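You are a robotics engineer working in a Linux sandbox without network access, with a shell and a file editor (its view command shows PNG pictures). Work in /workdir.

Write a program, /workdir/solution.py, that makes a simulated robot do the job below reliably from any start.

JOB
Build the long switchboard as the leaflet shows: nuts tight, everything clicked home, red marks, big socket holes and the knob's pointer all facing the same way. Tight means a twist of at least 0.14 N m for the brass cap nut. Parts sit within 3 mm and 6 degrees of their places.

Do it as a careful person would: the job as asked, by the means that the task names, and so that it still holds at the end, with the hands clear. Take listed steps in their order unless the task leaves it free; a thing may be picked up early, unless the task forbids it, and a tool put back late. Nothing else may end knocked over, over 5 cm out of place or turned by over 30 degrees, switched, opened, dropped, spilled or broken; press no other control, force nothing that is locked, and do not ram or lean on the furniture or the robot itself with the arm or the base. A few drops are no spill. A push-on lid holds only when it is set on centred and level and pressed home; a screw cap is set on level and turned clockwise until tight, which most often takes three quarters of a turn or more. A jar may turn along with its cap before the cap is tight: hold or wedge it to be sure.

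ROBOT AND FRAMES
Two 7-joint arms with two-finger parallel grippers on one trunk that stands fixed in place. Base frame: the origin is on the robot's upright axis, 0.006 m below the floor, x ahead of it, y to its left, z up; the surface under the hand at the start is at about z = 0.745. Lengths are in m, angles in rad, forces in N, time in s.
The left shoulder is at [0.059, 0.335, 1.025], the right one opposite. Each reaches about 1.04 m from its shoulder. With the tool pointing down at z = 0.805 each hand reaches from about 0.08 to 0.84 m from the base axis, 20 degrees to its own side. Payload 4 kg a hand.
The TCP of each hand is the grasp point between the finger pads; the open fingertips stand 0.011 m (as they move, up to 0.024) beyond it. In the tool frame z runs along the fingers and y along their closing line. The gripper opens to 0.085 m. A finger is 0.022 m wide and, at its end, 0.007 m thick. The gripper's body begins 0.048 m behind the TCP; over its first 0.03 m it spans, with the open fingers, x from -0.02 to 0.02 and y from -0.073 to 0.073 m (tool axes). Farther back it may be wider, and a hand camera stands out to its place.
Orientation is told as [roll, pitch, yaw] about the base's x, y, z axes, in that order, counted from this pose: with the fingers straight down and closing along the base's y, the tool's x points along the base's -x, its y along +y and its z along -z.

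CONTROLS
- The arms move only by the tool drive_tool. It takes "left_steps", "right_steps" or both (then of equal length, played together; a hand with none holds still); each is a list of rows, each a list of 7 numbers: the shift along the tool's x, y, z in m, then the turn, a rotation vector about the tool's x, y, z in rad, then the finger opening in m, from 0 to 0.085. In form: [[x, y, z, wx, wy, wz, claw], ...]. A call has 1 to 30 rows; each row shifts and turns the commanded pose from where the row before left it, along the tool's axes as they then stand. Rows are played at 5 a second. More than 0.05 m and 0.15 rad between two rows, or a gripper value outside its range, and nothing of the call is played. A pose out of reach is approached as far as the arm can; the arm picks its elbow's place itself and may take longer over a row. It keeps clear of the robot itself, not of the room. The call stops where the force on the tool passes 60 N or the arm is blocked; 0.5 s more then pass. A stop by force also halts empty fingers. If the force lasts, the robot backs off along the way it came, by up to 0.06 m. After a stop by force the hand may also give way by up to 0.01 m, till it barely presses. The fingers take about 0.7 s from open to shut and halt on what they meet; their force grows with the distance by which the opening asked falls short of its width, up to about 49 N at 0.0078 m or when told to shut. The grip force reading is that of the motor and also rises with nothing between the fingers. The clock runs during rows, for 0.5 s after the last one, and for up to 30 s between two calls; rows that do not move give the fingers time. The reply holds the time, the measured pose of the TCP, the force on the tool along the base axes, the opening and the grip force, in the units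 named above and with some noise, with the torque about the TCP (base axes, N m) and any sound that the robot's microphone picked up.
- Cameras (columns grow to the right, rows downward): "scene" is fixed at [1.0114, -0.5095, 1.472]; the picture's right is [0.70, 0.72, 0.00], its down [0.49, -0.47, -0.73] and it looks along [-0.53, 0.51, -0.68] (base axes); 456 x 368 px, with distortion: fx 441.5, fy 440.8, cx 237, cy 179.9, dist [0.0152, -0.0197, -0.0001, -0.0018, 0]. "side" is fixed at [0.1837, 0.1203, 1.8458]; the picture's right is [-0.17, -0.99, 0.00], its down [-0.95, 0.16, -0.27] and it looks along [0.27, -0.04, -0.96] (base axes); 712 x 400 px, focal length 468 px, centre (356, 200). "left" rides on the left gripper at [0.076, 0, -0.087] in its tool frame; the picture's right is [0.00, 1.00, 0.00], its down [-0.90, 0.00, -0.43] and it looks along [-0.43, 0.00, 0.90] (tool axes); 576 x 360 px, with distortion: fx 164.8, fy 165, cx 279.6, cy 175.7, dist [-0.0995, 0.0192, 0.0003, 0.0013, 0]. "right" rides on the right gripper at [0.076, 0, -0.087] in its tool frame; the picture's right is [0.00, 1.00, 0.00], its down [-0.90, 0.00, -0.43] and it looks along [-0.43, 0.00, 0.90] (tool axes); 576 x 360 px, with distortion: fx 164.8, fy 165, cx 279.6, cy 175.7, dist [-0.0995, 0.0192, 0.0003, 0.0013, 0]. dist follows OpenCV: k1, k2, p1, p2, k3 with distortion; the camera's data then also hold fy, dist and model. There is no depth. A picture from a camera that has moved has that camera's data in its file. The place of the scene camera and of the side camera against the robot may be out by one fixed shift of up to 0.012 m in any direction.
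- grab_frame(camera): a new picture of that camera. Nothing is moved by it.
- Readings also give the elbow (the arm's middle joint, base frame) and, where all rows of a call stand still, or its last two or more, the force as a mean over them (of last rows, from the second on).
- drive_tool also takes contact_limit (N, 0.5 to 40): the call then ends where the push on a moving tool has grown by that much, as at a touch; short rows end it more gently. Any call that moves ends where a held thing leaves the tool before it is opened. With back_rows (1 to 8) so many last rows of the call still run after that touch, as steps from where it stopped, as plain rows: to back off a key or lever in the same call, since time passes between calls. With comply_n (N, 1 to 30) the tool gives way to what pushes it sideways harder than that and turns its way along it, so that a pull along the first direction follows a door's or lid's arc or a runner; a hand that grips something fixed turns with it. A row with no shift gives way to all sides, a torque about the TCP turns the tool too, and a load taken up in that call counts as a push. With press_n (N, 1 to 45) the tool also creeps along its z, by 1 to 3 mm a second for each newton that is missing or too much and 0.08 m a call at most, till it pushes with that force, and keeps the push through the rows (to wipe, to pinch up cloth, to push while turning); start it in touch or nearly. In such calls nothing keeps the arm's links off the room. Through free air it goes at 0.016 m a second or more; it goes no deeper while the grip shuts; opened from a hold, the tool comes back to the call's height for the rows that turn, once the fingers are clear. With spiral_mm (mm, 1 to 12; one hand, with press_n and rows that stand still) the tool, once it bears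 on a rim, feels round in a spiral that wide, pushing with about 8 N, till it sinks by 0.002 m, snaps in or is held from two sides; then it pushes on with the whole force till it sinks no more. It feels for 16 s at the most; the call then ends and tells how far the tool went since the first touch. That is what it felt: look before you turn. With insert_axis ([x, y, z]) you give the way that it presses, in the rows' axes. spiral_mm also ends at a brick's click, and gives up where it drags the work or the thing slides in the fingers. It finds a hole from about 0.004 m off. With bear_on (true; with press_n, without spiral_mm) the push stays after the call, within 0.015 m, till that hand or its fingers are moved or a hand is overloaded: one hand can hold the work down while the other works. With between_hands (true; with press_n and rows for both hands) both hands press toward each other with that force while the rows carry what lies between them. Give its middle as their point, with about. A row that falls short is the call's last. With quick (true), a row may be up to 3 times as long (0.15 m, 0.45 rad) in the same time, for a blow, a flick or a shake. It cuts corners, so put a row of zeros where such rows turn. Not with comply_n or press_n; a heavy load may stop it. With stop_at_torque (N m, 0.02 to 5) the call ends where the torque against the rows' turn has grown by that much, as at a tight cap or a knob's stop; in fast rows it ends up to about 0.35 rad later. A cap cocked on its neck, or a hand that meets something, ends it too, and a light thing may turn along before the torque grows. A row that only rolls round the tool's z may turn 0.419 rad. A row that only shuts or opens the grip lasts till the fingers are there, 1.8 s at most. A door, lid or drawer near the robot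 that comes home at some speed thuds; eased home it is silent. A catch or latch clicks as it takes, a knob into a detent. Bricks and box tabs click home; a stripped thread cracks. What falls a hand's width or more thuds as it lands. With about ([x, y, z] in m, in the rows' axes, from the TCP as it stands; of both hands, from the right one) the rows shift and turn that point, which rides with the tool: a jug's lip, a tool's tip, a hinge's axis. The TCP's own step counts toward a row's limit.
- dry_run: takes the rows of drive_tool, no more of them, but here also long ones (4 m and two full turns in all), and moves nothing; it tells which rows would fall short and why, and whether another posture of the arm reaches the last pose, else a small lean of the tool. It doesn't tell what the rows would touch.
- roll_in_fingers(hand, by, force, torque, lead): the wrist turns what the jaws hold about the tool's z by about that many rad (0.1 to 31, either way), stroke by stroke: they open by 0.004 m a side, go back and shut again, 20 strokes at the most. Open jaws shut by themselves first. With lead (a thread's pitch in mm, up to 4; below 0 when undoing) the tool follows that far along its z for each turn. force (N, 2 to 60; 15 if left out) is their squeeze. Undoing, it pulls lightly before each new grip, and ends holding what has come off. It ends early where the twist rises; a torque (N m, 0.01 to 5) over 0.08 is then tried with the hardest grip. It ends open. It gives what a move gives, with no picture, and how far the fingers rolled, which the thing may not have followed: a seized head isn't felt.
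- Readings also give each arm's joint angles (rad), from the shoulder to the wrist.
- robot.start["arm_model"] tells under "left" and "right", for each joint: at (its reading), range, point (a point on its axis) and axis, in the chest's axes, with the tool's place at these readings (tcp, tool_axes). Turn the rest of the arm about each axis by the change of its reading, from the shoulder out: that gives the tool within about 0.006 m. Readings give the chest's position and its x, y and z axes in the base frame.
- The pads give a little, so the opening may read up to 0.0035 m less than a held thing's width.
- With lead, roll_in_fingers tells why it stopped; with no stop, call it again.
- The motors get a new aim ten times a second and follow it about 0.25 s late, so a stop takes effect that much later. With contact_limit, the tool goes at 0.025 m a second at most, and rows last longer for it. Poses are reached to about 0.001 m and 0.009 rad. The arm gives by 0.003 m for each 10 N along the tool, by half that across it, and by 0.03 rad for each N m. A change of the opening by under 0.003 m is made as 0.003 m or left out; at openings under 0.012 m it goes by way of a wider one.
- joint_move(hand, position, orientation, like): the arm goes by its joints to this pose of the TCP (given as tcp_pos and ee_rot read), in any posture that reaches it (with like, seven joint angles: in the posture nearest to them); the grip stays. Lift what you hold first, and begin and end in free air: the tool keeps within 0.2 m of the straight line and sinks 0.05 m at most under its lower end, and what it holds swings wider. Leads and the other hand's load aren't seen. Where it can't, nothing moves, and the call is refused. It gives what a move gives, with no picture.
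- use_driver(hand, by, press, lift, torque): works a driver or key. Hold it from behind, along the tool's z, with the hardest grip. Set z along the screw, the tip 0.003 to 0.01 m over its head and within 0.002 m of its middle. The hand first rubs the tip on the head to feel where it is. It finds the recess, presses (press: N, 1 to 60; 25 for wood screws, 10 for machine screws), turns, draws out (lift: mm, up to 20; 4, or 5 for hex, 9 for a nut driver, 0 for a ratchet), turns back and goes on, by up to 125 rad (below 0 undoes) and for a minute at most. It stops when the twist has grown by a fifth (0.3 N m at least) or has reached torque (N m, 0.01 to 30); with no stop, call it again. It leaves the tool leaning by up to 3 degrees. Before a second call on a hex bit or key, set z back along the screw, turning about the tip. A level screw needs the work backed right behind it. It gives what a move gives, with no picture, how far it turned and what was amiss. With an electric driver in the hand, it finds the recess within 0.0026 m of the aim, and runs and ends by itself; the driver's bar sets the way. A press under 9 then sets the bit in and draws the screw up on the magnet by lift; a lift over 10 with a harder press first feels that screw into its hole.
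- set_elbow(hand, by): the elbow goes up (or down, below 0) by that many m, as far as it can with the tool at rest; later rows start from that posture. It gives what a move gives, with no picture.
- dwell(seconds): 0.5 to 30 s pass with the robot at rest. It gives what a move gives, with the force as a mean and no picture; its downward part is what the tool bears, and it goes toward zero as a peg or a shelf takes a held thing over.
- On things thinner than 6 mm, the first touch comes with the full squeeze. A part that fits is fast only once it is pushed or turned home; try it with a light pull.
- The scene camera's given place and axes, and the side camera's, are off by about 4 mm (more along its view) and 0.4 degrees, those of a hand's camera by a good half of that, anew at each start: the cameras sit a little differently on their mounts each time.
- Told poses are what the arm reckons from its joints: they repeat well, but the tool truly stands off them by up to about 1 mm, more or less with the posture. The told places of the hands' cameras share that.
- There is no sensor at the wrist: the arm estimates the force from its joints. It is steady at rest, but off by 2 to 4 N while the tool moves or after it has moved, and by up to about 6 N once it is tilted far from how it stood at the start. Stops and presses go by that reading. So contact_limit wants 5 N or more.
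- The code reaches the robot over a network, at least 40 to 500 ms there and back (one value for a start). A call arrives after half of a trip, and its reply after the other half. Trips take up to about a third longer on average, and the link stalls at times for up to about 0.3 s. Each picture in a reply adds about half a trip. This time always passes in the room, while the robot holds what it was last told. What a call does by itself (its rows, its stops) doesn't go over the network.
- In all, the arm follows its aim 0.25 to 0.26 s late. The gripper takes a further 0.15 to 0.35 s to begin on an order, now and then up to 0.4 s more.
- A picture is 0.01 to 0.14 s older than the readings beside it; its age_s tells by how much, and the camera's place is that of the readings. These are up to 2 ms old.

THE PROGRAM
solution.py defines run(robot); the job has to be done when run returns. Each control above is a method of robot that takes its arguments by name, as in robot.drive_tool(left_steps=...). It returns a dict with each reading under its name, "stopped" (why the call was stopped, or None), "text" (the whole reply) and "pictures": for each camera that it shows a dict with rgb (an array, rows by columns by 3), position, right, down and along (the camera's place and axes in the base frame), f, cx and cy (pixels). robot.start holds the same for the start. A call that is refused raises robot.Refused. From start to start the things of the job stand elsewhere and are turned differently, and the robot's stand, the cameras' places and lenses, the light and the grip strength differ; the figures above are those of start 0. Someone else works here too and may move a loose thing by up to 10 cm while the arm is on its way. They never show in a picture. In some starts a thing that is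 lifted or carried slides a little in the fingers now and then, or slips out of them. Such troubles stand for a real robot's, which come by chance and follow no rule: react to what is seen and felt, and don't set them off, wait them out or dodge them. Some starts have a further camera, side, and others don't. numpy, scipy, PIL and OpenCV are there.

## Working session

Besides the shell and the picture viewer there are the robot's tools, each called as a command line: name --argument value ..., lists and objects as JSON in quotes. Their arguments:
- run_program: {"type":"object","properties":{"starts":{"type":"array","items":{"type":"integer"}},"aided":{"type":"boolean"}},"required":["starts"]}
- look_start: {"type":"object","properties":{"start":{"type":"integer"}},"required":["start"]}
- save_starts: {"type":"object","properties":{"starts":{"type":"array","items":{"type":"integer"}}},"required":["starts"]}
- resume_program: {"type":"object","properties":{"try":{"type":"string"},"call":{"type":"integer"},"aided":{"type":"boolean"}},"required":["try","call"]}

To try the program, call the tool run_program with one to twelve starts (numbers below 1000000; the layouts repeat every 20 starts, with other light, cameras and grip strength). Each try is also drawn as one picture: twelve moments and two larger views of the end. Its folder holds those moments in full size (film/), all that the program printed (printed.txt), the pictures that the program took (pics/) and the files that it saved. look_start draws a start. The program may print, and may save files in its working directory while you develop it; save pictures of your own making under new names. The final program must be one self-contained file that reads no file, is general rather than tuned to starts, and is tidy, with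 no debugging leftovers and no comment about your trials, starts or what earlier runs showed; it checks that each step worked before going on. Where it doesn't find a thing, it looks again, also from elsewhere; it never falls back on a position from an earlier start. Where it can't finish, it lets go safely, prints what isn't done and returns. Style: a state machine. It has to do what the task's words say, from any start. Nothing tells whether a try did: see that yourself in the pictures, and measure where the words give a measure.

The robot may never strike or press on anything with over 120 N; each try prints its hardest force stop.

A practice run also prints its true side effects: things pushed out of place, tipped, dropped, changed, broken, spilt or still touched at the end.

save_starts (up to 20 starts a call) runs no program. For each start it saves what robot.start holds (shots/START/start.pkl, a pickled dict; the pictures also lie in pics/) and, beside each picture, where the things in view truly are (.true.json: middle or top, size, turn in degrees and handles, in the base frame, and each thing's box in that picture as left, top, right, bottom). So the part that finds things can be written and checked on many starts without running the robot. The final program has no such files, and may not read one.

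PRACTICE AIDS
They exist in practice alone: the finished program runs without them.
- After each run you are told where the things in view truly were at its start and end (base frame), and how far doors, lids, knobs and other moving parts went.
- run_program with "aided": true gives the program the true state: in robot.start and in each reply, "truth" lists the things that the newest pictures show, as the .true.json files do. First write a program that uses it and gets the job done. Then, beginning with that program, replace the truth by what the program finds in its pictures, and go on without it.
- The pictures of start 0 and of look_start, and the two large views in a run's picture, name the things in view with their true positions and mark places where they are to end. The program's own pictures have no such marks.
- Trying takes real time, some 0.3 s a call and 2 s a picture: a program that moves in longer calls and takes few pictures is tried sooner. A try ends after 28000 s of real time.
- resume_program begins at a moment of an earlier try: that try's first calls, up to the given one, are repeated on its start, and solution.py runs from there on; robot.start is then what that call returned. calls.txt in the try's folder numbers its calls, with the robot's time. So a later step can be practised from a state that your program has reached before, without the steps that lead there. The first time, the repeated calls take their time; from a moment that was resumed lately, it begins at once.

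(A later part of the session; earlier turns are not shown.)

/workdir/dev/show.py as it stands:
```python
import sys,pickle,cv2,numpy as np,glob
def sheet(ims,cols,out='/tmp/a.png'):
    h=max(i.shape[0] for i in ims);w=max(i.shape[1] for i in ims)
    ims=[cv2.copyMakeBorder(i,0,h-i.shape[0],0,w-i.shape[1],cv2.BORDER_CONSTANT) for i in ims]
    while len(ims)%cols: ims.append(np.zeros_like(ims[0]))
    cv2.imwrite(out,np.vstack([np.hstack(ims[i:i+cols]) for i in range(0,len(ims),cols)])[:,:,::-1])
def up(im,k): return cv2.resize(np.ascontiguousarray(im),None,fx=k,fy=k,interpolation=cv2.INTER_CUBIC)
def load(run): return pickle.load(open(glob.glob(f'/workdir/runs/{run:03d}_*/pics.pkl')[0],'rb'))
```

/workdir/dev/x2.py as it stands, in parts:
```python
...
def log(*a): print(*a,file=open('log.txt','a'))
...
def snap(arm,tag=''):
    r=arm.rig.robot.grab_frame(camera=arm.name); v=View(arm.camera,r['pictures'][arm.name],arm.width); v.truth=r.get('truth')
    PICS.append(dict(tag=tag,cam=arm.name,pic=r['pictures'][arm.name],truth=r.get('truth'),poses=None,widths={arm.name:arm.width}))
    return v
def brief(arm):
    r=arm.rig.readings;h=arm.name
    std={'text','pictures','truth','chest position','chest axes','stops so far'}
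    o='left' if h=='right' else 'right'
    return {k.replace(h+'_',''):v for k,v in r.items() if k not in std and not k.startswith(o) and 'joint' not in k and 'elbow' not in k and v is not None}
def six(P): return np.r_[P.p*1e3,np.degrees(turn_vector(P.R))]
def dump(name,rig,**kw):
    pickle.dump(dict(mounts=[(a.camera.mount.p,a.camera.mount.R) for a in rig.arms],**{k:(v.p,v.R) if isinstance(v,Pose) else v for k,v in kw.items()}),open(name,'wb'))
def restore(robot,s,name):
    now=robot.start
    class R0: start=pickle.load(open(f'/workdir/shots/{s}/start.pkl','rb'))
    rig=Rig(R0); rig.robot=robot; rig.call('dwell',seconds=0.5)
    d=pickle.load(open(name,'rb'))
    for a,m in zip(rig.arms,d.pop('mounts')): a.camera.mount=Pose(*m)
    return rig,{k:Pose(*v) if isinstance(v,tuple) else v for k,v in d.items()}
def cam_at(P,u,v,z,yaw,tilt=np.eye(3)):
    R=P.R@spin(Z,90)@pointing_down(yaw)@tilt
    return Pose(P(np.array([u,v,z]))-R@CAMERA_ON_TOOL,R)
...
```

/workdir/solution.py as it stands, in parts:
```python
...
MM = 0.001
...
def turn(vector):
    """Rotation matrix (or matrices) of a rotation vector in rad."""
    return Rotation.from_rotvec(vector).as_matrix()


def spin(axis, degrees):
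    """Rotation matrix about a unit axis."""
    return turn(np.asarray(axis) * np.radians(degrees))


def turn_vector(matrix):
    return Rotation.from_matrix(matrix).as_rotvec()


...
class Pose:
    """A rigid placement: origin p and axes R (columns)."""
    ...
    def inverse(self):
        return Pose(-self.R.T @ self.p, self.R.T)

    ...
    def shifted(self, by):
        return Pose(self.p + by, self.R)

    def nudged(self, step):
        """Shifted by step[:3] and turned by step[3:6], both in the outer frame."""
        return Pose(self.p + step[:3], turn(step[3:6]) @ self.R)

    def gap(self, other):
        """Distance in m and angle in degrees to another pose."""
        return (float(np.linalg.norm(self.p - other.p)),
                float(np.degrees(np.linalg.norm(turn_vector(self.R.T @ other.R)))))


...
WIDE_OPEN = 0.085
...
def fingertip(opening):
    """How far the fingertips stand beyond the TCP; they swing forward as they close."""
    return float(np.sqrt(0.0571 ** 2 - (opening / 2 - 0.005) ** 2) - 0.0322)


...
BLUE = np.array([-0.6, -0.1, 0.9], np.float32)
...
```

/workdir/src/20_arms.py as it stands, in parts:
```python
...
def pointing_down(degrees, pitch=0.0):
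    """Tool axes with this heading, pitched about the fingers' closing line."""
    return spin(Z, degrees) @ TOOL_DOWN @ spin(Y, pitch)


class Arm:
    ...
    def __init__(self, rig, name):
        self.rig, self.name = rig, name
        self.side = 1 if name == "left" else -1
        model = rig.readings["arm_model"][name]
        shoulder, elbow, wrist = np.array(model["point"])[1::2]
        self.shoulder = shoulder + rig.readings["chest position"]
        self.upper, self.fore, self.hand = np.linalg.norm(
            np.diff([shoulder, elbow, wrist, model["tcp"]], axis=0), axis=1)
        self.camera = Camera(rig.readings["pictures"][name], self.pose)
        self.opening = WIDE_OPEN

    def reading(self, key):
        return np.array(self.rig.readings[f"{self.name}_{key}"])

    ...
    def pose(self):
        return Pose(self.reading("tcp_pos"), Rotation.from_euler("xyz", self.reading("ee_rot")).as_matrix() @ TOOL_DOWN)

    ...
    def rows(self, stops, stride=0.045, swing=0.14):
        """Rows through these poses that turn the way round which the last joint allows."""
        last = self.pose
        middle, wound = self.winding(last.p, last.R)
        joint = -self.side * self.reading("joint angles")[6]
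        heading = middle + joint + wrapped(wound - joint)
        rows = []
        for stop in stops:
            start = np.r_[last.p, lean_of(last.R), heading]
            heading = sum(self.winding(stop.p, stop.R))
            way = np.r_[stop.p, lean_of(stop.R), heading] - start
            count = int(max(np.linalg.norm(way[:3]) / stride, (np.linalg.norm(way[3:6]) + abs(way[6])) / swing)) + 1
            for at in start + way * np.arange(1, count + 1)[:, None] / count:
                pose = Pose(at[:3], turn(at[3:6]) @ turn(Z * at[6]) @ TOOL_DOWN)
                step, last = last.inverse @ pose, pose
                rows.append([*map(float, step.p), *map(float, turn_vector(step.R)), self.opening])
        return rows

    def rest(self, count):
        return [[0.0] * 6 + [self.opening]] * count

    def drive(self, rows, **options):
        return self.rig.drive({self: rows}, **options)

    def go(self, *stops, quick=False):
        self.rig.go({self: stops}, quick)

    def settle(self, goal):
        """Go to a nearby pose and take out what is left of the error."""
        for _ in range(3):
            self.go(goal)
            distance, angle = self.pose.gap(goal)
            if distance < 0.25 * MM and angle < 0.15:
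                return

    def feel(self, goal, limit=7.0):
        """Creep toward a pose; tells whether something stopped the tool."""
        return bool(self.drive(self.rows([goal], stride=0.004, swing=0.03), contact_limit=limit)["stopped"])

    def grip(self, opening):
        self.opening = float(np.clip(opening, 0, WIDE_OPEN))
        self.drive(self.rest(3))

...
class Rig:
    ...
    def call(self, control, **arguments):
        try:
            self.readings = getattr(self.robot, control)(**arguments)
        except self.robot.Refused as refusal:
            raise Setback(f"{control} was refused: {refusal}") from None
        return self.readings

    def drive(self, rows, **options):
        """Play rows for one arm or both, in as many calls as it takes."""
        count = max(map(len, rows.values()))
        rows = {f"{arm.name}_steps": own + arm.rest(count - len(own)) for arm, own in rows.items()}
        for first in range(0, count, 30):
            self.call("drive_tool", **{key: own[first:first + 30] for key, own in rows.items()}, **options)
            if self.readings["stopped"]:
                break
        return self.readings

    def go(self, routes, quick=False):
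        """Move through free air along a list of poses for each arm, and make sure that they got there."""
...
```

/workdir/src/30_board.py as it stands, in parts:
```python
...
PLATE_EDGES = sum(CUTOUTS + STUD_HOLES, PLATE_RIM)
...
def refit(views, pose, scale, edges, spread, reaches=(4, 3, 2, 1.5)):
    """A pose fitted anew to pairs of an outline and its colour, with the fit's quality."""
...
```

```bash
cd /workdir && cat runs/008_start2/log.txt; grep -v text runs/008_start18/log.txt; tail -3 runs/008_start2/calls.txt | cut -c1-200;  tail -1 runs/008_start18/calls.txt | cut -c1-200
```

```text
[441.12 -35.67 766.11  -0.01  -0.04 -85.7 ] 1.0138213168851682 1.0
[441.09 -35.16 772.1   -0.    -0.05 -85.64] 1.0139578910879488 0.8289386947923534 0.20773663809847953
box left [  0.03 110.87  29.21   0.07   0.05  -0.07] 0.5156537753222836 0.2761757610768234
plate left [-0.21  0.3   0.43 -0.02  0.04 -0.04] 0.7742363877822045 0.22514974131407411
box right [ -0.35 109.62  27.88  -0.01  -0.02  -0.  ] 0.8163816381638164 0.2234146542809783
plate right [-0.04 -0.18 -0.19  0.04  0.01 -0.03] 0.9084273390842734 0.19820616956624182
{'stopped': None, 'text': 'every row is in reach', 'every row is in reach': '', 'truth': [{'name': 'long cover plate', 'centre': [0.442, -0.035, 0.77], 'size': [0.359, 0.078, 0.003], 'yaw': -86.0, 'tilt': 0, 'foot_top_z': [0.768, 0.771]}, {'name': 'brass cap nut', 'centre': [0.669, -0.278, 0.749], 'size': [0.019, 0.019, 0.014], 'yaw': 149.0, 'tilt': 0, 'foot_top_z': [0.742, 0.756]}, {'name': 'brass cap nut', 'centre': [0.669, -0.341, 0.749], 'size': [0.019, 0.019, 0.014], 'yaw': -121.0, 'tilt': 0, 'foot_top_z': [0.742, 0.756]}, {'name': 'clip-in socket', 'centre': [0.571, -0.26, 0.767], 'size': [0.045, 0.056, 0.021], 'yaw': -86.0, 'tilt': 0, 'foot_top_z':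 [0.756, 0.777]}, {'name': 'clip-in socket', 'centre': [0.629, -0.436, 0.766], 'size': [0.045, 0.056, 0.021], 'yaw': 166.0, 'tilt': 4, 'foot_top_z': [0.754, 0.778]}, {'name': 'clip-in switch', 'centre': [0.523, 0.366, 0.768], 'size': [0.022, 0.056, 0.024], 'yaw': -86.0, 'tilt': 0, 'foot_top_z': [0.756, 0.78]}, {'name': 'clip-in switch', 'centre': [0.625, 0.254, 0.754], 'size': [0.022, 0.056, 0.024], 'yaw': 82.0, 'tilt': 0, 'foot_top_z': [0.742, 0.766]}, {'name': 'clip-in switch', 'centre': [0.531, 0.257, 0.768], 'size': [0.022, 0.056, 0.024], 'yaw': -86.0, 'tilt': 0, 'foot_top_z': [0.756, 0.78]}, {'name': 'clip-in switch', 'centre': [0.611, 0.32, 0.754], 'size': [0.022, 0.056, 0.024], 'yaw': 108.0, 'tilt': 0, 'foot_top_z': [0.742, 0.766]}, {'name': 'clip-in switch', 'centre': [0.508, 0.434, 0.754], 'size': [0.022, 0.056, 0.024], 'yaw': -12.0, 'tilt': 0, 'foot_top_z': [0.742, 0.766]}, {'name': 'fuse holder', 'centre': [0.347, 0.34, 0.765], 'size': [0.022, 0.056, 0.021], 'yaw': -65.0, 'tilt': 0, 'foot_top_z': [0.754, 0.775]}, {'name': 'pilot lamp module', 'centre': [0.365, 0.268, 0.766], 'size': [0.022, 0.056, 0.024], 'yaw': 164.0, 'tilt': 0, 'foot_top_z': [0.754, 0.778]}, {'name': 'fan speed module', 'centre': [0.524, -0.417, 0.771], 'size': [0.045, 0.056, 0.034], 'yaw': -108.0, 'tilt': 0, 'foot_top_z': [0.754, 0.788]}, {'name': 'fuse carrier', 'centre': [0.359, -0.189, 0.749], 'size': [0.014, 0.032, 0.028], 'yaw': -79.0, 'tilt': 90, 'foot_top_z': [0.742, 0.756]}, {'name': 'fan speed knob', 'centre': [0.483, -0.318, 0.762], 'size': [0.026, 0.026, 0.016], 'yaw': -9.0, 'tilt': 0, 'foot_top_z': [0.754, 0.77]}, {'name': 'yellow link plug', 'centre': [0.499, 0.49, 0.747], 'size': [0.01, 0.01, 0.05], 'yaw': 83.0, 'tilt': 90, 'foot_top_z': [0.742, 0.753]}], 'pictures': {}}
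{'stopped': None, 'text': 'right hand would fall short: row 4, 5 (row 4: joint 4 at its end (1 is at the shoulder); short by 0.122 m and 0.0 rad; another posture of the arm reaches the last pose)', 'right hand would fall short': 'row 4, 5 (row 4: joint 4 at its end (1 is at the shoulder); short by 0.122 m and 0.0 rad; another posture of the arm reaches the last pose)', 'truth': [{'name': 'long cover plate', 'centre': [0.442, -0.035, 0.77], 'size': [0.359, 0.078, 0.003], 'yaw': -86.0, 'tilt': 0, 'foot_top_z': [0.768, 0.771]}, {'name': 'brass cap nut', 'centre': [0.669, -0.278, 0.749], 'size': [0.019, 0.019, 0.014], 'yaw': 149.0, 'tilt': 0, 'foot_top_z': [0.742, 0.756]}, {'name': 'brass cap nut', 'centre': [0.669, -0.341, 0.749], 'size': [0.019, 0.019, 0.014], 'yaw': -121.0, 'tilt': 0, 'foot_top_z': [0.742, 0.756]}, {'name': 'clip-in socket', 'centre': [0.571, -0.26, 0.767], 'size': [0.045, 0.056, 0.021], 'yaw': -86.0, 'tilt': 0, 'foot_top_z': [0.756, 0.777]}, {'name': 'clip-in socket', 'centre': [0.629, -0.436, 0.766], 'size': [0.045, 0.056, 0.021], 'yaw': 166.0, 'tilt': 4, 'foot_top_z': [0.754, 0.778]}, {'name': 'clip-in switch', 'centre': [0.523, 0.366, 0.768], 'size': [0.022, 0.056, 0.024], 'yaw': -86.0, 'tilt': 0, 'foot_top_z': [0.756, 0.78]}, {'name': 'clip-in switch', 'centre': [0.625, 0.254, 0.754], 'size': [0.022, 0.056, 0.024], 'yaw': 82.0, 'tilt': 0, 'foot_top_z': [0.742, 0.766]}, {'name': 'clip-in switch', 'centre': [0.531, 0.257, 0.768], 'size': [0.022, 0.056, 0.024], 'yaw': -86.0, 'tilt': 0, 'foot_top_z': [0.756, 0.78]}, {'name': 'clip-in switch', 'centre': [0.611, 0.32, 0.754], 'size': [0.022, 0.056, 0.024], 'yaw': 108.0, 'tilt': 0, 'foot_top_z': [0.742, 0.766]}, {'name': 'clip-in switch', 'centre': [0.508, 0.434, 0.754], 'size': [0.022, 0.056, 0.024], 'yaw':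 -12.0, 'tilt': 0, 'foot_top_z': [0.742, 0.766]}, {'name': 'fuse holder', 'centre': [0.347, 0.34, 0.765], 'size': [0.022, 0.056, 0.021], 'yaw': -65.0, 'tilt': 0, 'foot_top_z': [0.754, 0.775]}, {'name': 'pilot lamp module', 'centre': [0.365, 0.268, 0.766], 'size': [0.022, 0.056, 0.024], 'yaw': 164.0, 'tilt': 0, 'foot_top_z': [0.754, 0.778]}, {'name': 'fan speed module', 'centre': [0.524, -0.417, 0.771], 'size': [0.045, 0.056, 0.034], 'yaw': -108.0, 'tilt': 0, 'foot_top_z': [0.754, 0.788]}, {'name': 'fuse carrier', 'centre': [0.359, -0.189, 0.749], 'size': [0.014, 0.032, 0.028], 'yaw': -79.0, 'tilt': 90, 'foot_top_z': [0.742, 0.756]}, {'name': 'fan speed knob', 'centre': [0.483, -0.318, 0.762], 'size': [0.026, 0.026, 0.016], 'yaw': -9.0, 'tilt': 0, 'foot_top_z': [0.754, 0.77]}, {'name': 'yellow link plug', 'centre': [0.499, 0.49, 0.747], 'size': [0.01, 0.01, 0.05], 'yaw': 83.0, 'tilt': 90, 'foot_top_z': [0.742, 0.753]}], 'pictures': {}}
local [ 0.54 -0.46 -0.35  0.   -0.02 -0.08] 0.9663608562691132
err [ 0.03 -0.5  -0.2  -0.3  -0.27  0.05]
False {'time_s': 43.2, 'tcp_pos': [0.4407, -0.0359, 0.7762], 'ee_rot': [-0.009, 0.0, 1.644], 'ft_force': [-0.3, 0.3, -0.1], 'torque': [-0.1, -0.09, -0.07], 'grip_width': 0.0851, 'grip_force': 0.0}
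{'time_s': 45.1, 'tcp_pos': [0.4407, -0.0357, 0.7766], 'ee_rot': [-0.009, -0.002, 1.644], 'ft_force': [-0.7, 0.5, -0.1], 'mean force': [-0.28, 0.2, 0.03], 'torque': [0.09, -0.19, -0.13], 'grip_width': 0.0775, 'grip_force': 43.2}
inhand [-0.28 -0.33  0.77 -0.24  0.17  0.12] 0.9044117647058824 0.18518542004727104
err [ 0.11  0.01  0.24 -0.26  0.06  0.16] {'time_s': 51.6, 'tcp_pos': [0.5522, -0.0267, 0.8245], 'ee_rot': [0.0, 0.005, 1.642], 'ft_force': [1.1, 1.8, -1.5], 'torque': [-0.25, 0.16, -0.16], 'grip_width': 0.0775, 'grip_force': 43.2}
False {'time_s': 53.5, 'tcp_pos': [0.5526, -0.0264, 0.8085], 'ee_rot': [-0.009, 0.005, 1.644], 'ft_force': [0.4, 0.2, 2.1], 'torque': [0.24, 0.28, -0.11], 'grip_width': 0.0775, 'grip_force': 42.9} [-0.15 -0.41 -0.75  0.26  0.06  0.04]
seated [ 0.3   0.87  2.85  0.13  0.15 -0.11] 0.9326765188834154
[370.65 -23.7  766.19   0.01   0.   -89.52] 0.9489403437769408 1.0
[370.81 -23.91 766.08   0.11  -0.04 -89.44] 0.9527765858366593 0.9231965174129353 0.1896078598307706
box left [  0.54 110.21  28.57   0.08   0.11   0.11] 0.8165938864628821 0.23864753971974748
plate left [-0.01  0.14  0.18  0.02  0.01  0.01] 0.9278996865203761 0.18346993196450928
box right [ -0.36 109.7   27.54   0.    -0.05   0.  ] 0.8533674339300937 0.24236490063568478
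plate right [-0.02 -0.16 -0.17  0.05  0.01 -0.02] 0.9460122699386503 0.18470060277347816
local [ 0.43 -0.04  0.07 -0.    0.07 -0.03] 0.9655172413793104
err [-0.13 -0.2  -0.69  0.02  0.24  0.32]
False {'time_s': 40.9, 'tcp_pos': [0.3702, -0.0244, 0.77], 'ee_rot': [0.003, -0.005, 1.583], 'ft_force': [-0.8, -0.1, 0.2], 'torque': [-0.13, -0.12, 0.09], 'grip_width': 0.0852, 'grip_force': 0.1}
{'time_s': 42.8, 'tcp_pos': [0.3701, -0.0244, 0.7705], 'ee_rot': [0.003, -0.005, 1.583], 'ft_force': [-1.0, -0.2, 0.2], 'mean force': [-0.89, -0.1, 0.24], 'torque': [-0.08, -0.1, 0.07], 'grip_width': 0.0729, 'grip_force': 40.9}
inhand [ 0.08 -0.44  0.68  0.34  0.01 -0.05] 0.9436619718309859 0.18974095306703095
err [ 0.81  0.03 -0.28  0.13 -0.12  0.03] {'time_s': 49.1, 'tcp_pos': [0.4757, -0.0233, 0.817], 'ee_rot': [0.002, -0.002, 1.581], 'ft_force': [-0.7, 1.1, -0.8], 'torque': [-0.3, 0.02, 0.08], 'grip_width': 0.0729, 'grip_force': 40.6}
True {'stopped': "stopped in row 6 (right hand): the force on the tool changed by as much as was asked; the commanded pose now lies on the row's line, as far along as the tool got", 'time_s': 51.6, 'tcp_pos': [0.4753, -0.0223, 0.8008], 'ee_rot': [0.004, -0.005, 1.581], 'ft_force': [-1.2, 0.1, 0.8], 'torque': [-0.08, -0.12, -0.03], 'grip_width': 0.0729, 'grip_force': 40.4, 'stopped in row 6 (right hand)': "the force on the tool changed by as much as was asked; the commanded pose now lies on the row's line, as far along as the tool got"} [-0.19  0.43 -1.08  0.01 -0.29  0.03]
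seated [0.17 0.42 3.41 0.2  0.27 0.02] 0.9362962962962963
42 57.5 s grab_frame
43 59.1 s drive_tool
44 59.3 s grab_frame
44 56.7 s grab_frame
```

```bash
cd /workdir
cat > dev/e6.py <<'E'
def main(robot):
    rig,d=restore(robot,2,'/workdir/runs/008_start2/state.pkl'); L,a=rig.arms; k=d['k']; W=d['W']; P=d['P']
    C=a.pose
    def step(v,n=1,rest=1,w=(0,0,0)):
        nonlocal C
        row=[*(np.array(v)*MM/n),*np.radians(w)/n,a.opening]
        a.drive([row]*n+a.rest(rest)); C=C@Pose(np.array(v)*MM,turn(np.radians(w))); log(v,w,six(C.inverse@a.pose))
    for v in [(0,0,0),(0,0,5),(0,0,5),(0,0,0),(0,0,5),(.3,0,0),(.3,0,0),(.3,0,0),(.3,0,0),(-.3,0,0),(-.3,0,0),(-.3,0,0),(-.3,0,0),(0,0,-10),(0,0,10),(0,.3,0),(0,.3,0),(0,.3,0),(0,.3,0),(0,-.3,0),(0,-.3,0),(0,-.3,0),(0,-.3,0),(0,0,-10),(0,0,10),(0,10,0),(0,0,3),(0,0,3),(0,-10,-6),(0,0,3),(0,0,3)]: step(v)
    rig.call('dwell',seconds=3); log('dwell',six(C.inverse@a.pose))
    N=Pose([0.669,-0.278,0.742+0.0005]); R=P.R@pointing_down(180)
    G=Pose(N.p+Z*(fingertip(.018)+.003),R)
    a.opening=0.04; a.go(a.pose.shifted(Z*.03),G.shifted(Z*.08)); snap(a,'nut'); a.go(G.shifted(Z*.02)); a.feel(G); a.grip(0); log(brief(a)); snap(a,'nut')
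    a.go(G.shifted(Z*.11)); snap(a,'nutheld')
    T=Pose(W(X*163*MM*k)+G.p-N.p,R)
    a.go(T.shifted(Z*.04)); a.go(T.shifted(Z*.02)); v=snap(a,'nutabove')
    W2,F=refit([v],W,k,[(PLATE_EDGES,BLUE)],[.002]*3+[.002,.002,.005]); log('local',(W2(X*.163)-W(X*.163))*1e3,F.share)
    T=Pose(W2(X*163*MM*k)+G.p-N.p,R)
    log(a.feel(T.shifted(-Z*.002)),six(T.inverse@a.pose),brief(a)); snap(a,'nuttouch')
    a.drive(a.rest(5),press_n=6); log('press',six(T.inverse@a.pose),brief(a))
    for i in range(3):
        r=rig.call('roll_in_fingers',hand='right',by=20,force=15,torque=0.2,lead=1.0); log('roll',six(T.inverse@a.pose),brief(a),r['text'][:300]); snap(a,'rolled')
    a.go(a.pose.shifted(Z*.05)); snap(a,'after')
E
cat src/*.py dev/x2.py dev/e6.py > solution.py
```

```text
(no output)
```

resume_program --try "008_start2" --call 44 --aided true

```text
start 2: the program ran to its end; ended at 290 s after 55 calls; force stops 0; side effects: none; picture: runs/009_start2/film.png
truly, at the start (base frame, m): long cover plate middle [0.442, -0.035, 0.77], turned -86.0 degrees; brass cap nut middle [0.669, -0.278, 0.749], turned 149.0 degrees; brass cap nut middle [0.669, -0.341, 0.749], turned -121.0 degrees; clip-in socket middle [0.571, -0.26, 0.767], turned -86.0 degrees; clip-in socket middle [0.629, -0.436, 0.766], turned 166.0 degrees; clip-in switch middle [0.523, 0.366, 0.768], turned -86.0 degrees; clip-in switch middle [0.625, 0.254, 0.754], turned 82.0 degrees; clip-in switch middle [0.531, 0.257, 0.768], turned -86.0 degrees; clip-in switch middle [0.611, 0.32, 0.754], turned 108.0 degrees; clip-in switch middle [0.508, 0.434, 0.754], turned -12.0 degrees; fuse holder middle [0.347, 0.34, 0.765], turned -65.0 degrees; pilot lamp module middle [0.365, 0.268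, 0.766], turned 164.0 degrees; fan speed module middle [0.524, -0.417, 0.771], turned -108.0 degrees; fuse carrier middle [0.359, -0.189, 0.749], turned -79.0 degrees; fan speed knob middle [0.483, -0.318, 0.762], turned -9.0 degrees; long varnished back box middle [0.553, -0.026, 0.784], turned -86.0 degrees
truly, at the end (base frame, m): long cover plate middle [0.554, -0.026, 0.802], turned -86.0 degrees; brass cap nut middle [0.565, -0.192, 0.81], turned -75.0 degrees; brass cap nut middle [0.669, -0.341, 0.749], turned -121.0 degrees; clip-in socket middle [0.571, -0.26, 0.767], turned -86.0 degrees; clip-in socket middle [0.629, -0.436, 0.766], turned 166.0 degrees; clip-in switch middle [0.523, 0.366, 0.768], turned -86.0 degrees; clip-in switch middle [0.625, 0.254, 0.754], turned 82.0 degrees; clip-in switch middle [0.531, 0.257, 0.768], turned -86.0 degrees; clip-in switch middle [0.611, 0.32, 0.754], turned 108.0 degrees; clip-in switch middle [0.508, 0.434, 0.754], turned -12.0 degrees; fuse holder middle [0.348, 0.34, 0.765], turned -65.0 degrees; pilot lamp module middle [0.365, 0.268, 0.766], turned 164.0 degrees; fan speed module middle [0.524, -0.417, 0.771], turned -108.0 degrees; fuse carrier middle [0.359, -0.189, 0.749], turned -79.0 degrees; fan speed knob middle [0.483, -0.318, 0.762], turned -9.0 degrees; long varnished back box middle [0.553, -0.027, 0.784], turned -86.0 degrees
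```

```bash
cd /workdir && cat runs/009_start2/log.txt; tail -1 runs/009_start2/calls.txt | cut -c1-200; cd dev; python -c "
from show import *
P=load(9); sheet([p['pic']['rgb'] for p in P],3)
for p in P: print(p['tag'],[(t['centre'],t['yaw'],t['tilt'],{k:v for k,v in t.items() if k not in ('name','centre','yaw','tilt','size','foot_top_z')}) for t in p['truth'] if 'nut' in t['name']][:1])"
```

```text
(0, 0, 0) (0, 0, 0) [0. 0. 0. 0. 0. 0.]
(0, 0, 5) (0, 0, 0) [-0.3  -0.13 -0.2   0.    0.    0.  ]
(0, 0, 5) (0, 0, 0) [-0.12 -0.03  0.2   0.    0.   -0.11]
(0, 0, 0) (0, 0, 0) [-0.22 -0.04 -0.    0.    0.    0.  ]
(0, 0, 5) (0, 0, 0) [-0.07 -0.74  0.3   0.    0.    0.  ]
(0.3, 0, 0) (0, 0, 0) [-0.58 -0.65 -0.    0.    0.    0.  ]
(0.3, 0, 0) (0, 0, 0) [-0.29 -0.5   0.1   0.    0.    0.  ]
(0.3, 0, 0) (0, 0, 0) [-0.5  -0.4   0.3   0.    0.   -0.11]
(0.3, 0, 0) (0, 0, 0) [-0.26 -0.86  0.2   0.    0.    0.  ]
(-0.3, 0, 0) (0, 0, 0) [ 0.04 -0.86  0.2   0.    0.    0.  ]
(-0.3, 0, 0) (0, 0, 0) [-0.2 -0.4  0.1  0.   0.   0. ]
(-0.3, 0, 0) (0, 0, 0) [ 0.1 -0.4  0.1  0.   0.   0. ]
(-0.3, 0, 0) (0, 0, 0) [ 0.4 -0.4  0.1  0.   0.   0. ]
(0, 0, -10) (0, 0, 0) [ 0.37  0.22 -0.3   0.    0.    0.  ]
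(0, 0, 10) (0, 0, 0) [ 0.48 -0.19  0.2   0.    0.   -0.11]
(0, 0.3, 0) (0, 0, 0) [ 0.29 -0.51 -0.1  -0.   -0.06 -0.  ]
(0, 0.3, 0) (0, 0, 0) [ 0.29 -0.81  0.   -0.   -0.06 -0.  ]
(0, 0.3, 0) (0, 0, 0) [-0.12  0.17 -0.2   0.    0.   -0.11]
(0, 0.3, 0) (0, 0, 0) [-0.02 -0.13 -0.1   0.    0.   -0.11]
(0, -0.3, 0) (0, 0, 0) [-0.02  0.17 -0.1   0.    0.    0.  ]
(0, -0.3, 0) (0, 0, 0) [-0.02  0.47 -0.1   0.    0.    0.  ]
(0, -0.3, 0) (0, 0, 0) [-0.64 -0.18  0.1   0.    0.    0.  ]
(0, -0.3, 0) (0, 0, 0) [ 0.21 -0.51 -0.    0.06  0.   -0.11]
(0, 0, -10) (0, 0, 0) [0.37 0.22 0.6  0.   0.   0.  ]
(0, 0, 10) (0, 0, 0) [ 0.49 -0.29  0.1   0.    0.   -0.11]
(0, 10, 0) (0, 0, 0) [ 0.08 -0.19 -0.18  0.    0.    0.  ]
(0, 0, 3) (0, 0, 0) [ 0.27 -0.18  0.32  0.    0.    0.  ]
(0, 0, 3) (0, 0, 0) [ 0.12 -0.8   0.12  0.    0.    0.  ]
(0, -10, -6) (0, 0, 0) [ 0.29 -0.31  0.2   0.    0.    0.  ]
(0, 0, 3) (0, 0, 0) [ 0.19 -0.32  0.3   0.    0.    0.  ]
(0, 0, 3) (0, 0, 0) [ 0.29 -0.42 -0.    0.    0.    0.  ]
dwell [ 0.29 -0.42 -0.2   0.    0.    0.  ]
{'time_s': 106.2, 'tcp_pos': [0.6688, -0.278, 0.7706], 'ee_rot': [-0.002, 0.005, 1.648], 'ft_force': [-0.9, 2.4, -0.6], 'mean force': [-1.08, 2.51, -0.85], 'torque': [-0.18, -0.09, -0.21], 'grip_width': 0.0186, 'grip_force': 43.9}
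local [ 0.19  0.88 -0.48] 0.84
True [ 0.87  0.06 -5.51 -0.03 -0.04 -0.07] {'stopped': "stopped in row 6 (right hand): the force on the tool changed by as much as was asked; the commanded pose now lies on the row's line, as far along as the tool got", 'time_s': 113.3, 'tcp_pos': [0.5652, -0.1914, 0.8358], 'ee_rot': [0.0, 0.0, 1.648], 'ft_force': [-1.5, 2.3, -0.6], 'torque': [-0.21, -0.08, -0.19], 'grip_width': 0.0186, 'grip_force': 43.6, 'stopped in row 6 (right hand)': "the force on the tool changed by as much as was asked; the commanded pose now lies on the row's line, as far along as the tool got"}
press [ 0.88 -0.04 -5.51 -0.03 -0.04 -0.07] {'time_s': 115.3, 'tcp_pos': [0.5653, -0.1914, 0.8358], 'ee_rot': [0.0, 0.0, 1.648], 'ft_force': [-5.2, 1.0, 6.6], 'mean force': [-4.94, 0.99, 5.72], 'torque': [-0.21, -0.03, -0.19], 'grip_width': 0.0186, 'grip_force': 43.9}
roll [ -0.13  -0.02  -3.41  -0.23   0.91 100.25] {'time_s': 176.6, 'tcp_pos': [0.5652, -0.1904, 0.8337], 'ee_rot': [-0.009, 0.011, -0.103], 'ft_force': [0.3, 0.5, -0.3], 'mean force': [0.1, 0.28, -0.38], 'torque': [-0.09, 0.16, 0.13], 'grip_width': 0.0289, 'grip_force': 0.1, 'fingers rolled': 14.312, 'strokes': 6} time_s: 176.6
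left_tcp_pos: [0.3359, 0.3571, 0.9293]
left_ee_rot: [0.0, 0.0, -3.075]
left_ft_force: [0.6, -1.0, 0.4]
left_mean force: [0.64, -1.01, 0.38]
left_torque: [0.02, 0.18, 0.13]
left_grip_width: 0.0851
left_grip_force: 0.2
left_joint angles: [0.284, 0.087, 0.421, 2.199, -0.047, 0.862, 0.098]
roll [ 0.63  1.85 -1.81 -1.27  0.17 99.97] {'time_s': 248.1, 'tcp_pos': [0.5634, -0.1913, 0.8321], 'ee_rot': [0.01, 0.016, -0.098], 'ft_force': [-1.2, -0.2, -1.7], 'mean force': [-1.25, -0.2, -1.79], 'torque': [0.12, 0.01, 0.04], 'grip_width': 0.0277, 'grip_force': 0.0, 'fingers rolled': 15.708, 'strokes': 6} time_s: 248.1
left_tcp_pos: [0.3359, 0.3571, 0.9293]
left_ee_rot: [0.0, 0.0, -3.075]
left_ft_force: [0.9, -0.8, 0.7]
left_mean force: [0.97, -0.75, 0.7]
left_torque: [-0.03, 0.22, 0.07]
left_grip_width: 0.0851
left_grip_force: 0.1
left_joint angles: [0.284, 0.087, 0.421, 2.199, -0.047, 0.862, 0.098]
roll [ 2.19  1.16 -1.11 -0.5  -0.6  11.33] {'stopped': 'the twist at the wrist rose to the torque asked for', 'time_s': 287.6, 'tcp_pos': [0.5642, -0.1928, 0.8314], 'ee_rot': [0.009, -0.009, 1.449], 'ft_force': [-0.7, 1.1, -1.5], 'mean force': [-0.81, 1.14, -1.47], 'torque': [-0.23, 0.22, -0.05], 'grip_width': 0.0277, 'grip_force': 0.1, 'fingers rolled': 5.411, 'strokes': 4} time_s: 287.6
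left_tcp_pos: [0.3359, 0.3571, 0.9293]
left_ee_rot: [0.0, 0.0, -3.075]
left_ft_force: [1.2, -0.4, 0.4]
left_mean force: [1.18, -0.36, 0.4]
left_torque: [-0.17, 0.29, 0.09]
left_grip_width: 0.0851
left_grip_force: 0.1
left_joint angles: [0.284, 0.087, 0.419, 2.199, -0.047, 0.862, 0.098]
99 289.4 s grab_frame
nut [([0.669, -0.278, 0.749], 149.0, 0, {})]
nut [([0.67, -0.278, 0.75], 150.0, 0, {})]
nutheld [([0.671, -0.277, 0.86], 150.0, 0, {})]
nutabove [([0.566, -0.192, 0.83], 150.0, 0, {})]
nuttouch [([0.566, -0.191, 0.815], 151.0, 0, {})]
rolled [([0.566, -0.191, 0.813], 62.0, 0, {})]
rolled [([0.565, -0.191, 0.811], -118.0, 0, {})]
rolled [([0.565, -0.192, 0.81], -75.0, 0, {})]
after [([0.565, -0.192, 0.81], -75.0, 0, {})]
```

View /tmp/a.png

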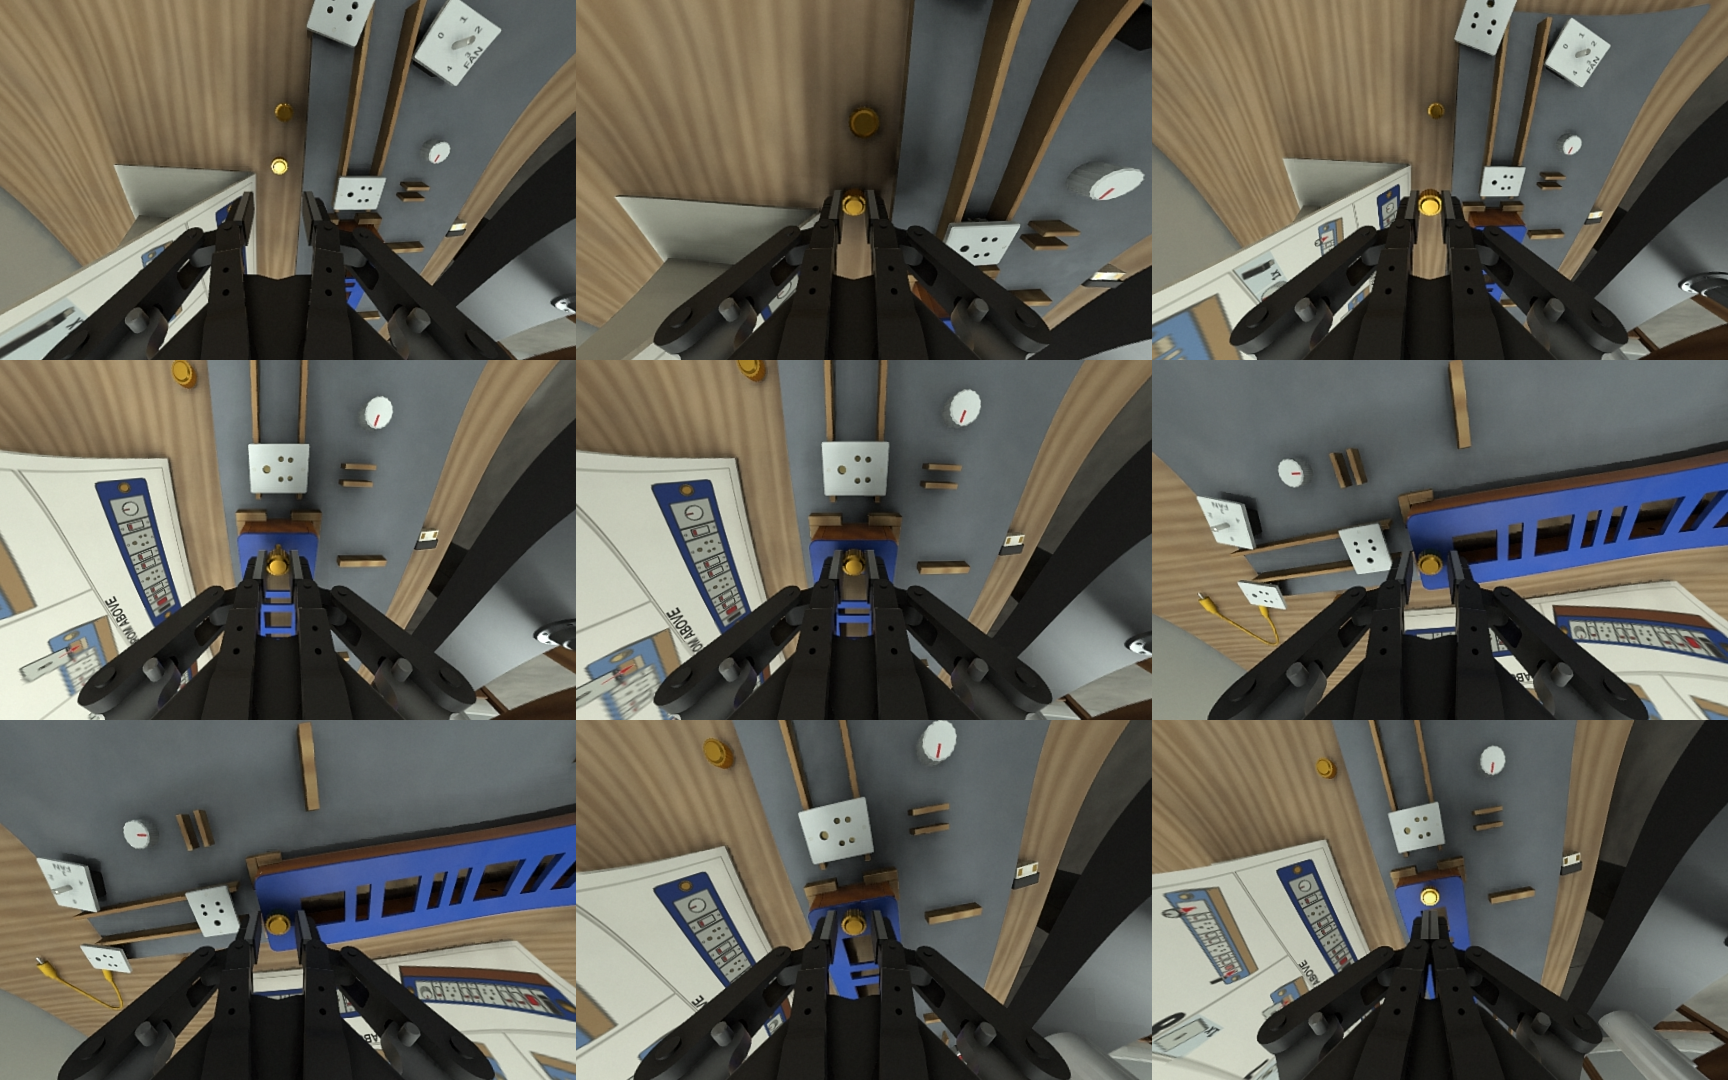

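```bash
cd /workdir
python - <<'E'
p='src/20_arms.py'; s=open(p).read()
s=s.replace("""        self.opening = WIDE_OPEN

    def reading""","""        self.opening = WIDE_OPEN
        self.aim = self.pose

    def reading""")
s=s.replace("        last = self.pose\n        middle","        last = self.aim\n        middle")
s=s.replace('''    def settle(self, goal):
        """Go to a nearby pose and take out what is left of the error."""
        for _ in range(3):
            self.go(goal)
            distance, angle = self.pose.gap(goal)
            if distance < 0.25 * MM and angle < 0.15:
                return

''','')
s=s.replace('''    def drive(self, rows, **options):
        return self.rig''','''    def follow(self, rows):
        """Keep track of the commanded pose, which the next rows start from, with the readings as a check."""
        for row in rows:
            self.aim = self.aim @ Pose(row[:3], turn(row[3:6]))
        pose = self.pose
        distance, angle = pose.gap(self.aim)
        trust = 1.0 if self.rig.readings["stopped"] or distance > 1.5 * MM or angle > 1.0 else 0.2 * np.any(rows, 0)[:6].any()
        self.aim = self.aim.nudged(trust * np.r_[pose.p - self.aim.p, turn_vector(pose.R @ self.aim.R.T)])

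    def drive(self, rows, **options):
        return self.rig''')
s=s.replace('''        rows = {f"{arm.name}_steps": own + arm.rest(count - len(own)) for arm, own in rows.items()}
        for first in range(0, count, 30):
            self.call("drive_tool", **{key: own[first:first + 30] for key, own in rows.items()}, **options)
''','''        for first in range(0, count, 30):
            batch = {arm: (own + arm.rest(count - len(own)))[first:first + 30] for arm, own in rows.items()}
            self.call("drive_tool", **{f"{arm.name}_steps": own for arm, own in batch.items()}, **options)
            for arm, own in batch.items():
                arm.follow(own)
''')
open(p,'w').write(s)
p='dev/x2.py'; s=open(p).read()
s=s.replace("return {k.replace(h+'_',''):v for k,v in r.items() if","return {k.replace(h+'_',''):(v[:70] if k=='stopped' else v) for k,v in r.items() if not k.startswith('stopped in') and 'tcp_pos' not in k and 'ee_rot' not in k and")
s=s.replace("a.camera.mount=Pose(*m)","a.camera.mount=Pose(*m); a.aim=a.pose")
open(p,'w').write(s)
E
cat > dev/e7.py <<'E'
def main(robot):
    rig,d=restore(robot,2,'/workdir/runs/008_start2/state.pkl'); L,R_=rig.arms; k=d['k']; W=d['W']; P=d['P']
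    def tr(name,near):
        t=min((t for t in rig.readings['truth'] if name in t['name']),key=lambda t:np.linalg.norm(np.array(t['centre'])-near),default=None)
        return t and (W.inverse(np.array(t['centre']))*1e3,t['yaw'],t['tilt'])
    def fit(a,name,top,yaw,u,hy,depth=4,w=0.056,seat=5,off=0):
        nonlocal W
        log('=====',name,off)
        N=Pose(top,spin(Z,yaw)); H=Pose([0,0,fingertip(w)-depth*MM],pointing_down(hy)); G=N@H
        a.opening=w+0.018; a.go(a.pose.shifted(Z*.03),Pose([*G.p[:2],0.9],G.R),quick=True); a.go(G.shifted(Z*.025)); a.feel(G); a.grip(0); log(brief(a))
        T=W@Pose(np.array([u+off,0,seat])*MM*k)@H
        a.go(Pose([*G.p[:2],0.89],G.R),T.shifted(Z*.06),T.shifted(Z*.035)); v=snap(a,name+' above')
        W,F=refit([v],W,k,[(PLATE_EDGES,BLUE)],[.002]*3+[.002,.002,.005]); T=W@Pose(np.array([u+off,0,seat])*MM*k)@H
        a.go(T.shifted(Z*.02)); log(tr(name,T.p),u*k)
        log('feel',a.feel(T.shifted(-Z*.002)),six(T.inverse@a.pose),brief(a),tr(name,T.p)); snap(a,name+' touch')
        if (T.inverse@a.pose).p[2]<-.005:
            a.drive(a.rest(5),press_n=10,spiral_mm=3); log('spiral',six(T.inverse@a.pose),brief(a),tr(name,T.p))
        for f in (10,18,26,34,44):
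            a.drive(a.rest(5),press_n=f); log('press',f,six(T.inverse@a.pose),brief(a),tr(name,T.p))
        a.grip(w+.012); a.go(a.pose.shifted(Z*.05)); log(tr(name,T.p)); snap(a,name+' done')
    fit(R_,'socket',[0.571,-0.26,0.7777],-85.7,56.25,180)
    fit(R_,'fan speed module',[0.524,-0.417,0.7755],-108,123.75,180)
    fit(R_,'knob',[0.483,-0.318,0.7705],-9,123.75,180,depth=11,w=0.026,seat=21)
    R_.go(cam_at(P,.4,0,.25,180),quick=True)
    fit(L,'switch',[0.531,0.257,0.7777],-85.7,-67.5,0)
    fit(L,'switch',[0.523,0.366,0.7777],-85.7,-90,0,off=1.5)
    fit(L,'holder',[0.348,0.34,0.7755],-65,-135,0)
    L.go(cam_at(P,-.4,0,.25,180),quick=True)
    a=R_; T=Pose(W(X*163*MM*k)+Z*(fingertip(.018)+.003),P.R@pointing_down(180))
    a.opening=0.03; a.go(T.shifted(Z*.08),quick=True); a.go(T.shifted(Z*.02)); snap(a,'nut'); a.feel(T); a.grip(0)
    dump('state.pkl',rig,P=P,k=k,W=W)
    for i in range(30):
        r=a.drive([[0,0,0,0,0,np.radians(2 if i<20 else 6),0]]+a.rest(1)); log(six(T.inverse@a.pose)[5].round(1),a.reading('torque')[2],tr('nut',T.p)[1],{k:v for k,v in brief(a).items() if k not in('time_s','ft_force','torque','grip_width','grip_force')})
    a.grip(0.03); log(brief(a)); a.go(T.shifted(Z*.08))
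E
cat src/*.py dev/x2.py dev/e7.py > solution.py
```

```text
(no output)
```

resume_program --try "009_start2" --call 99 --aided true

```text
start 2: the program ran to its end; ended at 322 s after 17 calls; force stops 0; side effects: sb plate is still touched; sb plate does not stay where it was left; picture: runs/010_start2/film.png
truly, at the start (base frame, m): long cover plate middle [0.442, -0.035, 0.77], turned -86.0 degrees; brass cap nut middle [0.669, -0.278, 0.749], turned 149.0 degrees; brass cap nut middle [0.669, -0.341, 0.749], turned -121.0 degrees; clip-in socket middle [0.571, -0.26, 0.767], turned -86.0 degrees; clip-in socket middle [0.629, -0.436, 0.766], turned 166.0 degrees; clip-in switch middle [0.523, 0.366, 0.768], turned -86.0 degrees; clip-in switch middle [0.625, 0.254, 0.754], turned 82.0 degrees; clip-in switch middle [0.531, 0.257, 0.768], turned -86.0 degrees; clip-in switch middle [0.611, 0.32, 0.754], turned 108.0 degrees; clip-in switch middle [0.508, 0.434, 0.754], turned -12.0 degrees; fuse holder middle [0.347, 0.34, 0.765], turned -65.0 degrees; pilot lamp module middle [0.365, 0.268, 0.766], turned 164.0 degrees; fan speed module middle [0.524, -0.417, 0.771], turned -108.0 degrees; fuse carrier middle [0.359, -0.189, 0.749], turned -79.0 degrees; fan speed knob middle [0.483, -0.318, 0.762], turned -9.0 degrees; long varnished back box middle [0.553, -0.026, 0.784], turned -86.0 degrees
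truly, at the end (base frame, m): long cover plate middle [0.555, -0.026, 0.822], turned -86.0 degrees; brass cap nut middle [0.566, -0.192, 0.832], turned -75.0 degrees; brass cap nut middle [0.669, -0.341, 0.749], turned -121.0 degrees; clip-in socket middle [0.573, -0.259, 0.767], turned -86.0 degrees; clip-in socket middle [0.629, -0.436, 0.766], turned 166.0 degrees; clip-in switch middle [0.523, 0.366, 0.768], turned -86.0 degrees; clip-in switch middle [0.625, 0.254, 0.754], turned 82.0 degrees; clip-in switch middle [0.531, 0.257, 0.768], turned -86.0 degrees; clip-in switch middle [0.611, 0.32, 0.754], turned 108.0 degrees; clip-in switch middle [0.508, 0.434, 0.754], turned -12.0 degrees; fuse holder middle [0.348, 0.34, 0.765], turned -65.0 degrees; pilot lamp module middle [0.365, 0.268, 0.766], turned 164.0 degrees; fan speed module middle [0.524, -0.416, 0.771], turned -108.0 degrees; fuse carrier middle [0.359, -0.189, 0.749], turned -79.0 degrees; fan speed knob middle [0.484, -0.318, 0.762], turned -9.0 degrees; long varnished back box middle [0.554, -0.027, 0.804], turned -86.0 degrees
```

```bash
cd /workdir && sed -e "s/'ft_force': \[[^]]*\], //; s/'torque': \[[^]]*\], //; s/array//g; s/  */ /g; s/'grip_force': [0-9.]*//" runs/010_start2/log.txt; tail -1 runs/010_start2/calls.txt | cut -c1-200; cd dev; python -c "
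from show import *
P=load(10); sheet([up(p['pic']['rgb'][110:260,190:380],1.6) for p in P],6)"
```

```text
===== socket 0
{'stopped': 'stopped in row 1 (right hand): the held thing left the tool; the comma', 'time_s': 297.4, 'mean force': [-0.24, 0.71, 4.85], 'grip_width': 0.0, }
(([234.17, 1.45, -35.69]), -86.0, 0) 57.03513137369712
feel False [ 0.21 0.41 2.22 0.24 -0.19 -0.06] {'time_s': 303.0, 'grip_width': 0.0, } (([234.17, 1.45, -35.69]), -86.0, 0)
press 10 [ 0.13 0.77 25.12 0.13 -0.19 -0.06] {'time_s': 305.2, 'mean force': [0.15, 0.58, -0.59], 'grip_width': 0.0, } (([234.17, 1.45, -35.69]), -86.0, 0)
press 18 [-0.37 -0.34 38.03 0.42 -0.3 -0.06] {'time_s': 306.9, 'mean force': [-3.12, 0.56, 9.05], 'grip_width': 0.0, } (([234.17, 1.45, -35.69]), -86.0, 0)
press 26 [-0.45 -0.64 38.13 0.53 -0.42 -0.06] {'time_s': 308.6, 'mean force': [-7.59, -0.91, 24.9], 'grip_width': 0.0, } (([234.17, 1.45, -35.69]), -86.0, 0)
press 34 [-0.42 -1.04 38.23 0.64 -0.47 -0.06] {'time_s': 310.3, 'mean force': [-10.33, -2.36, 32.6], 'grip_width': 0.0, } (([234.25, 2.45, -35.69]), -86.0, 0)
press 44 [-0.49 -1.35 38.23 0.76 -0.59 -0.06] {'time_s': 312.0, 'mean force': [-13.92, -4.29, 42.44], 'grip_width': 0.0, } (([233.25, 2.52, -35.7 ]), -86.0, 0)
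Traceback (most recent call last):
 File "solution.py", line 571, in run
 try: main(robot)
 ~~~~^^^^^^^
 File "solution.py", line 594, in main
 fit(R_,'socket',[0.571,-0.26,0.7777],-85.7,56.25,180)
 ~~~^^^^^^^^^^^^^^^^^^^^^^^^^^^^^^^^^^^^^^^^^^^^^^^^^^
 File "solution.py", line 593, in fit
 a.grip(w+.012); a.go(a.pose.shifted(Z*.05)); log(tr(name,T.p)); snap(a,name+' done')
 ~~~~^^^^^^^^^^^^^^^^^^^^^^^
 File "solution.py", line 417, in go
 self.rig.go({self: stops}, quick)
 ~~~~~~~~~~~^^^^^^^^^^^^^^^^^^^^^^
 File "solution.py", line 466, in go
 raise Setback(f"the {arm.name} hand did not get there ({reply['stopped'] or 'out of reach'})")
<run_path>.Setback: the right hand did not get there (out of reach)

116 322.3 s drive_tool
```

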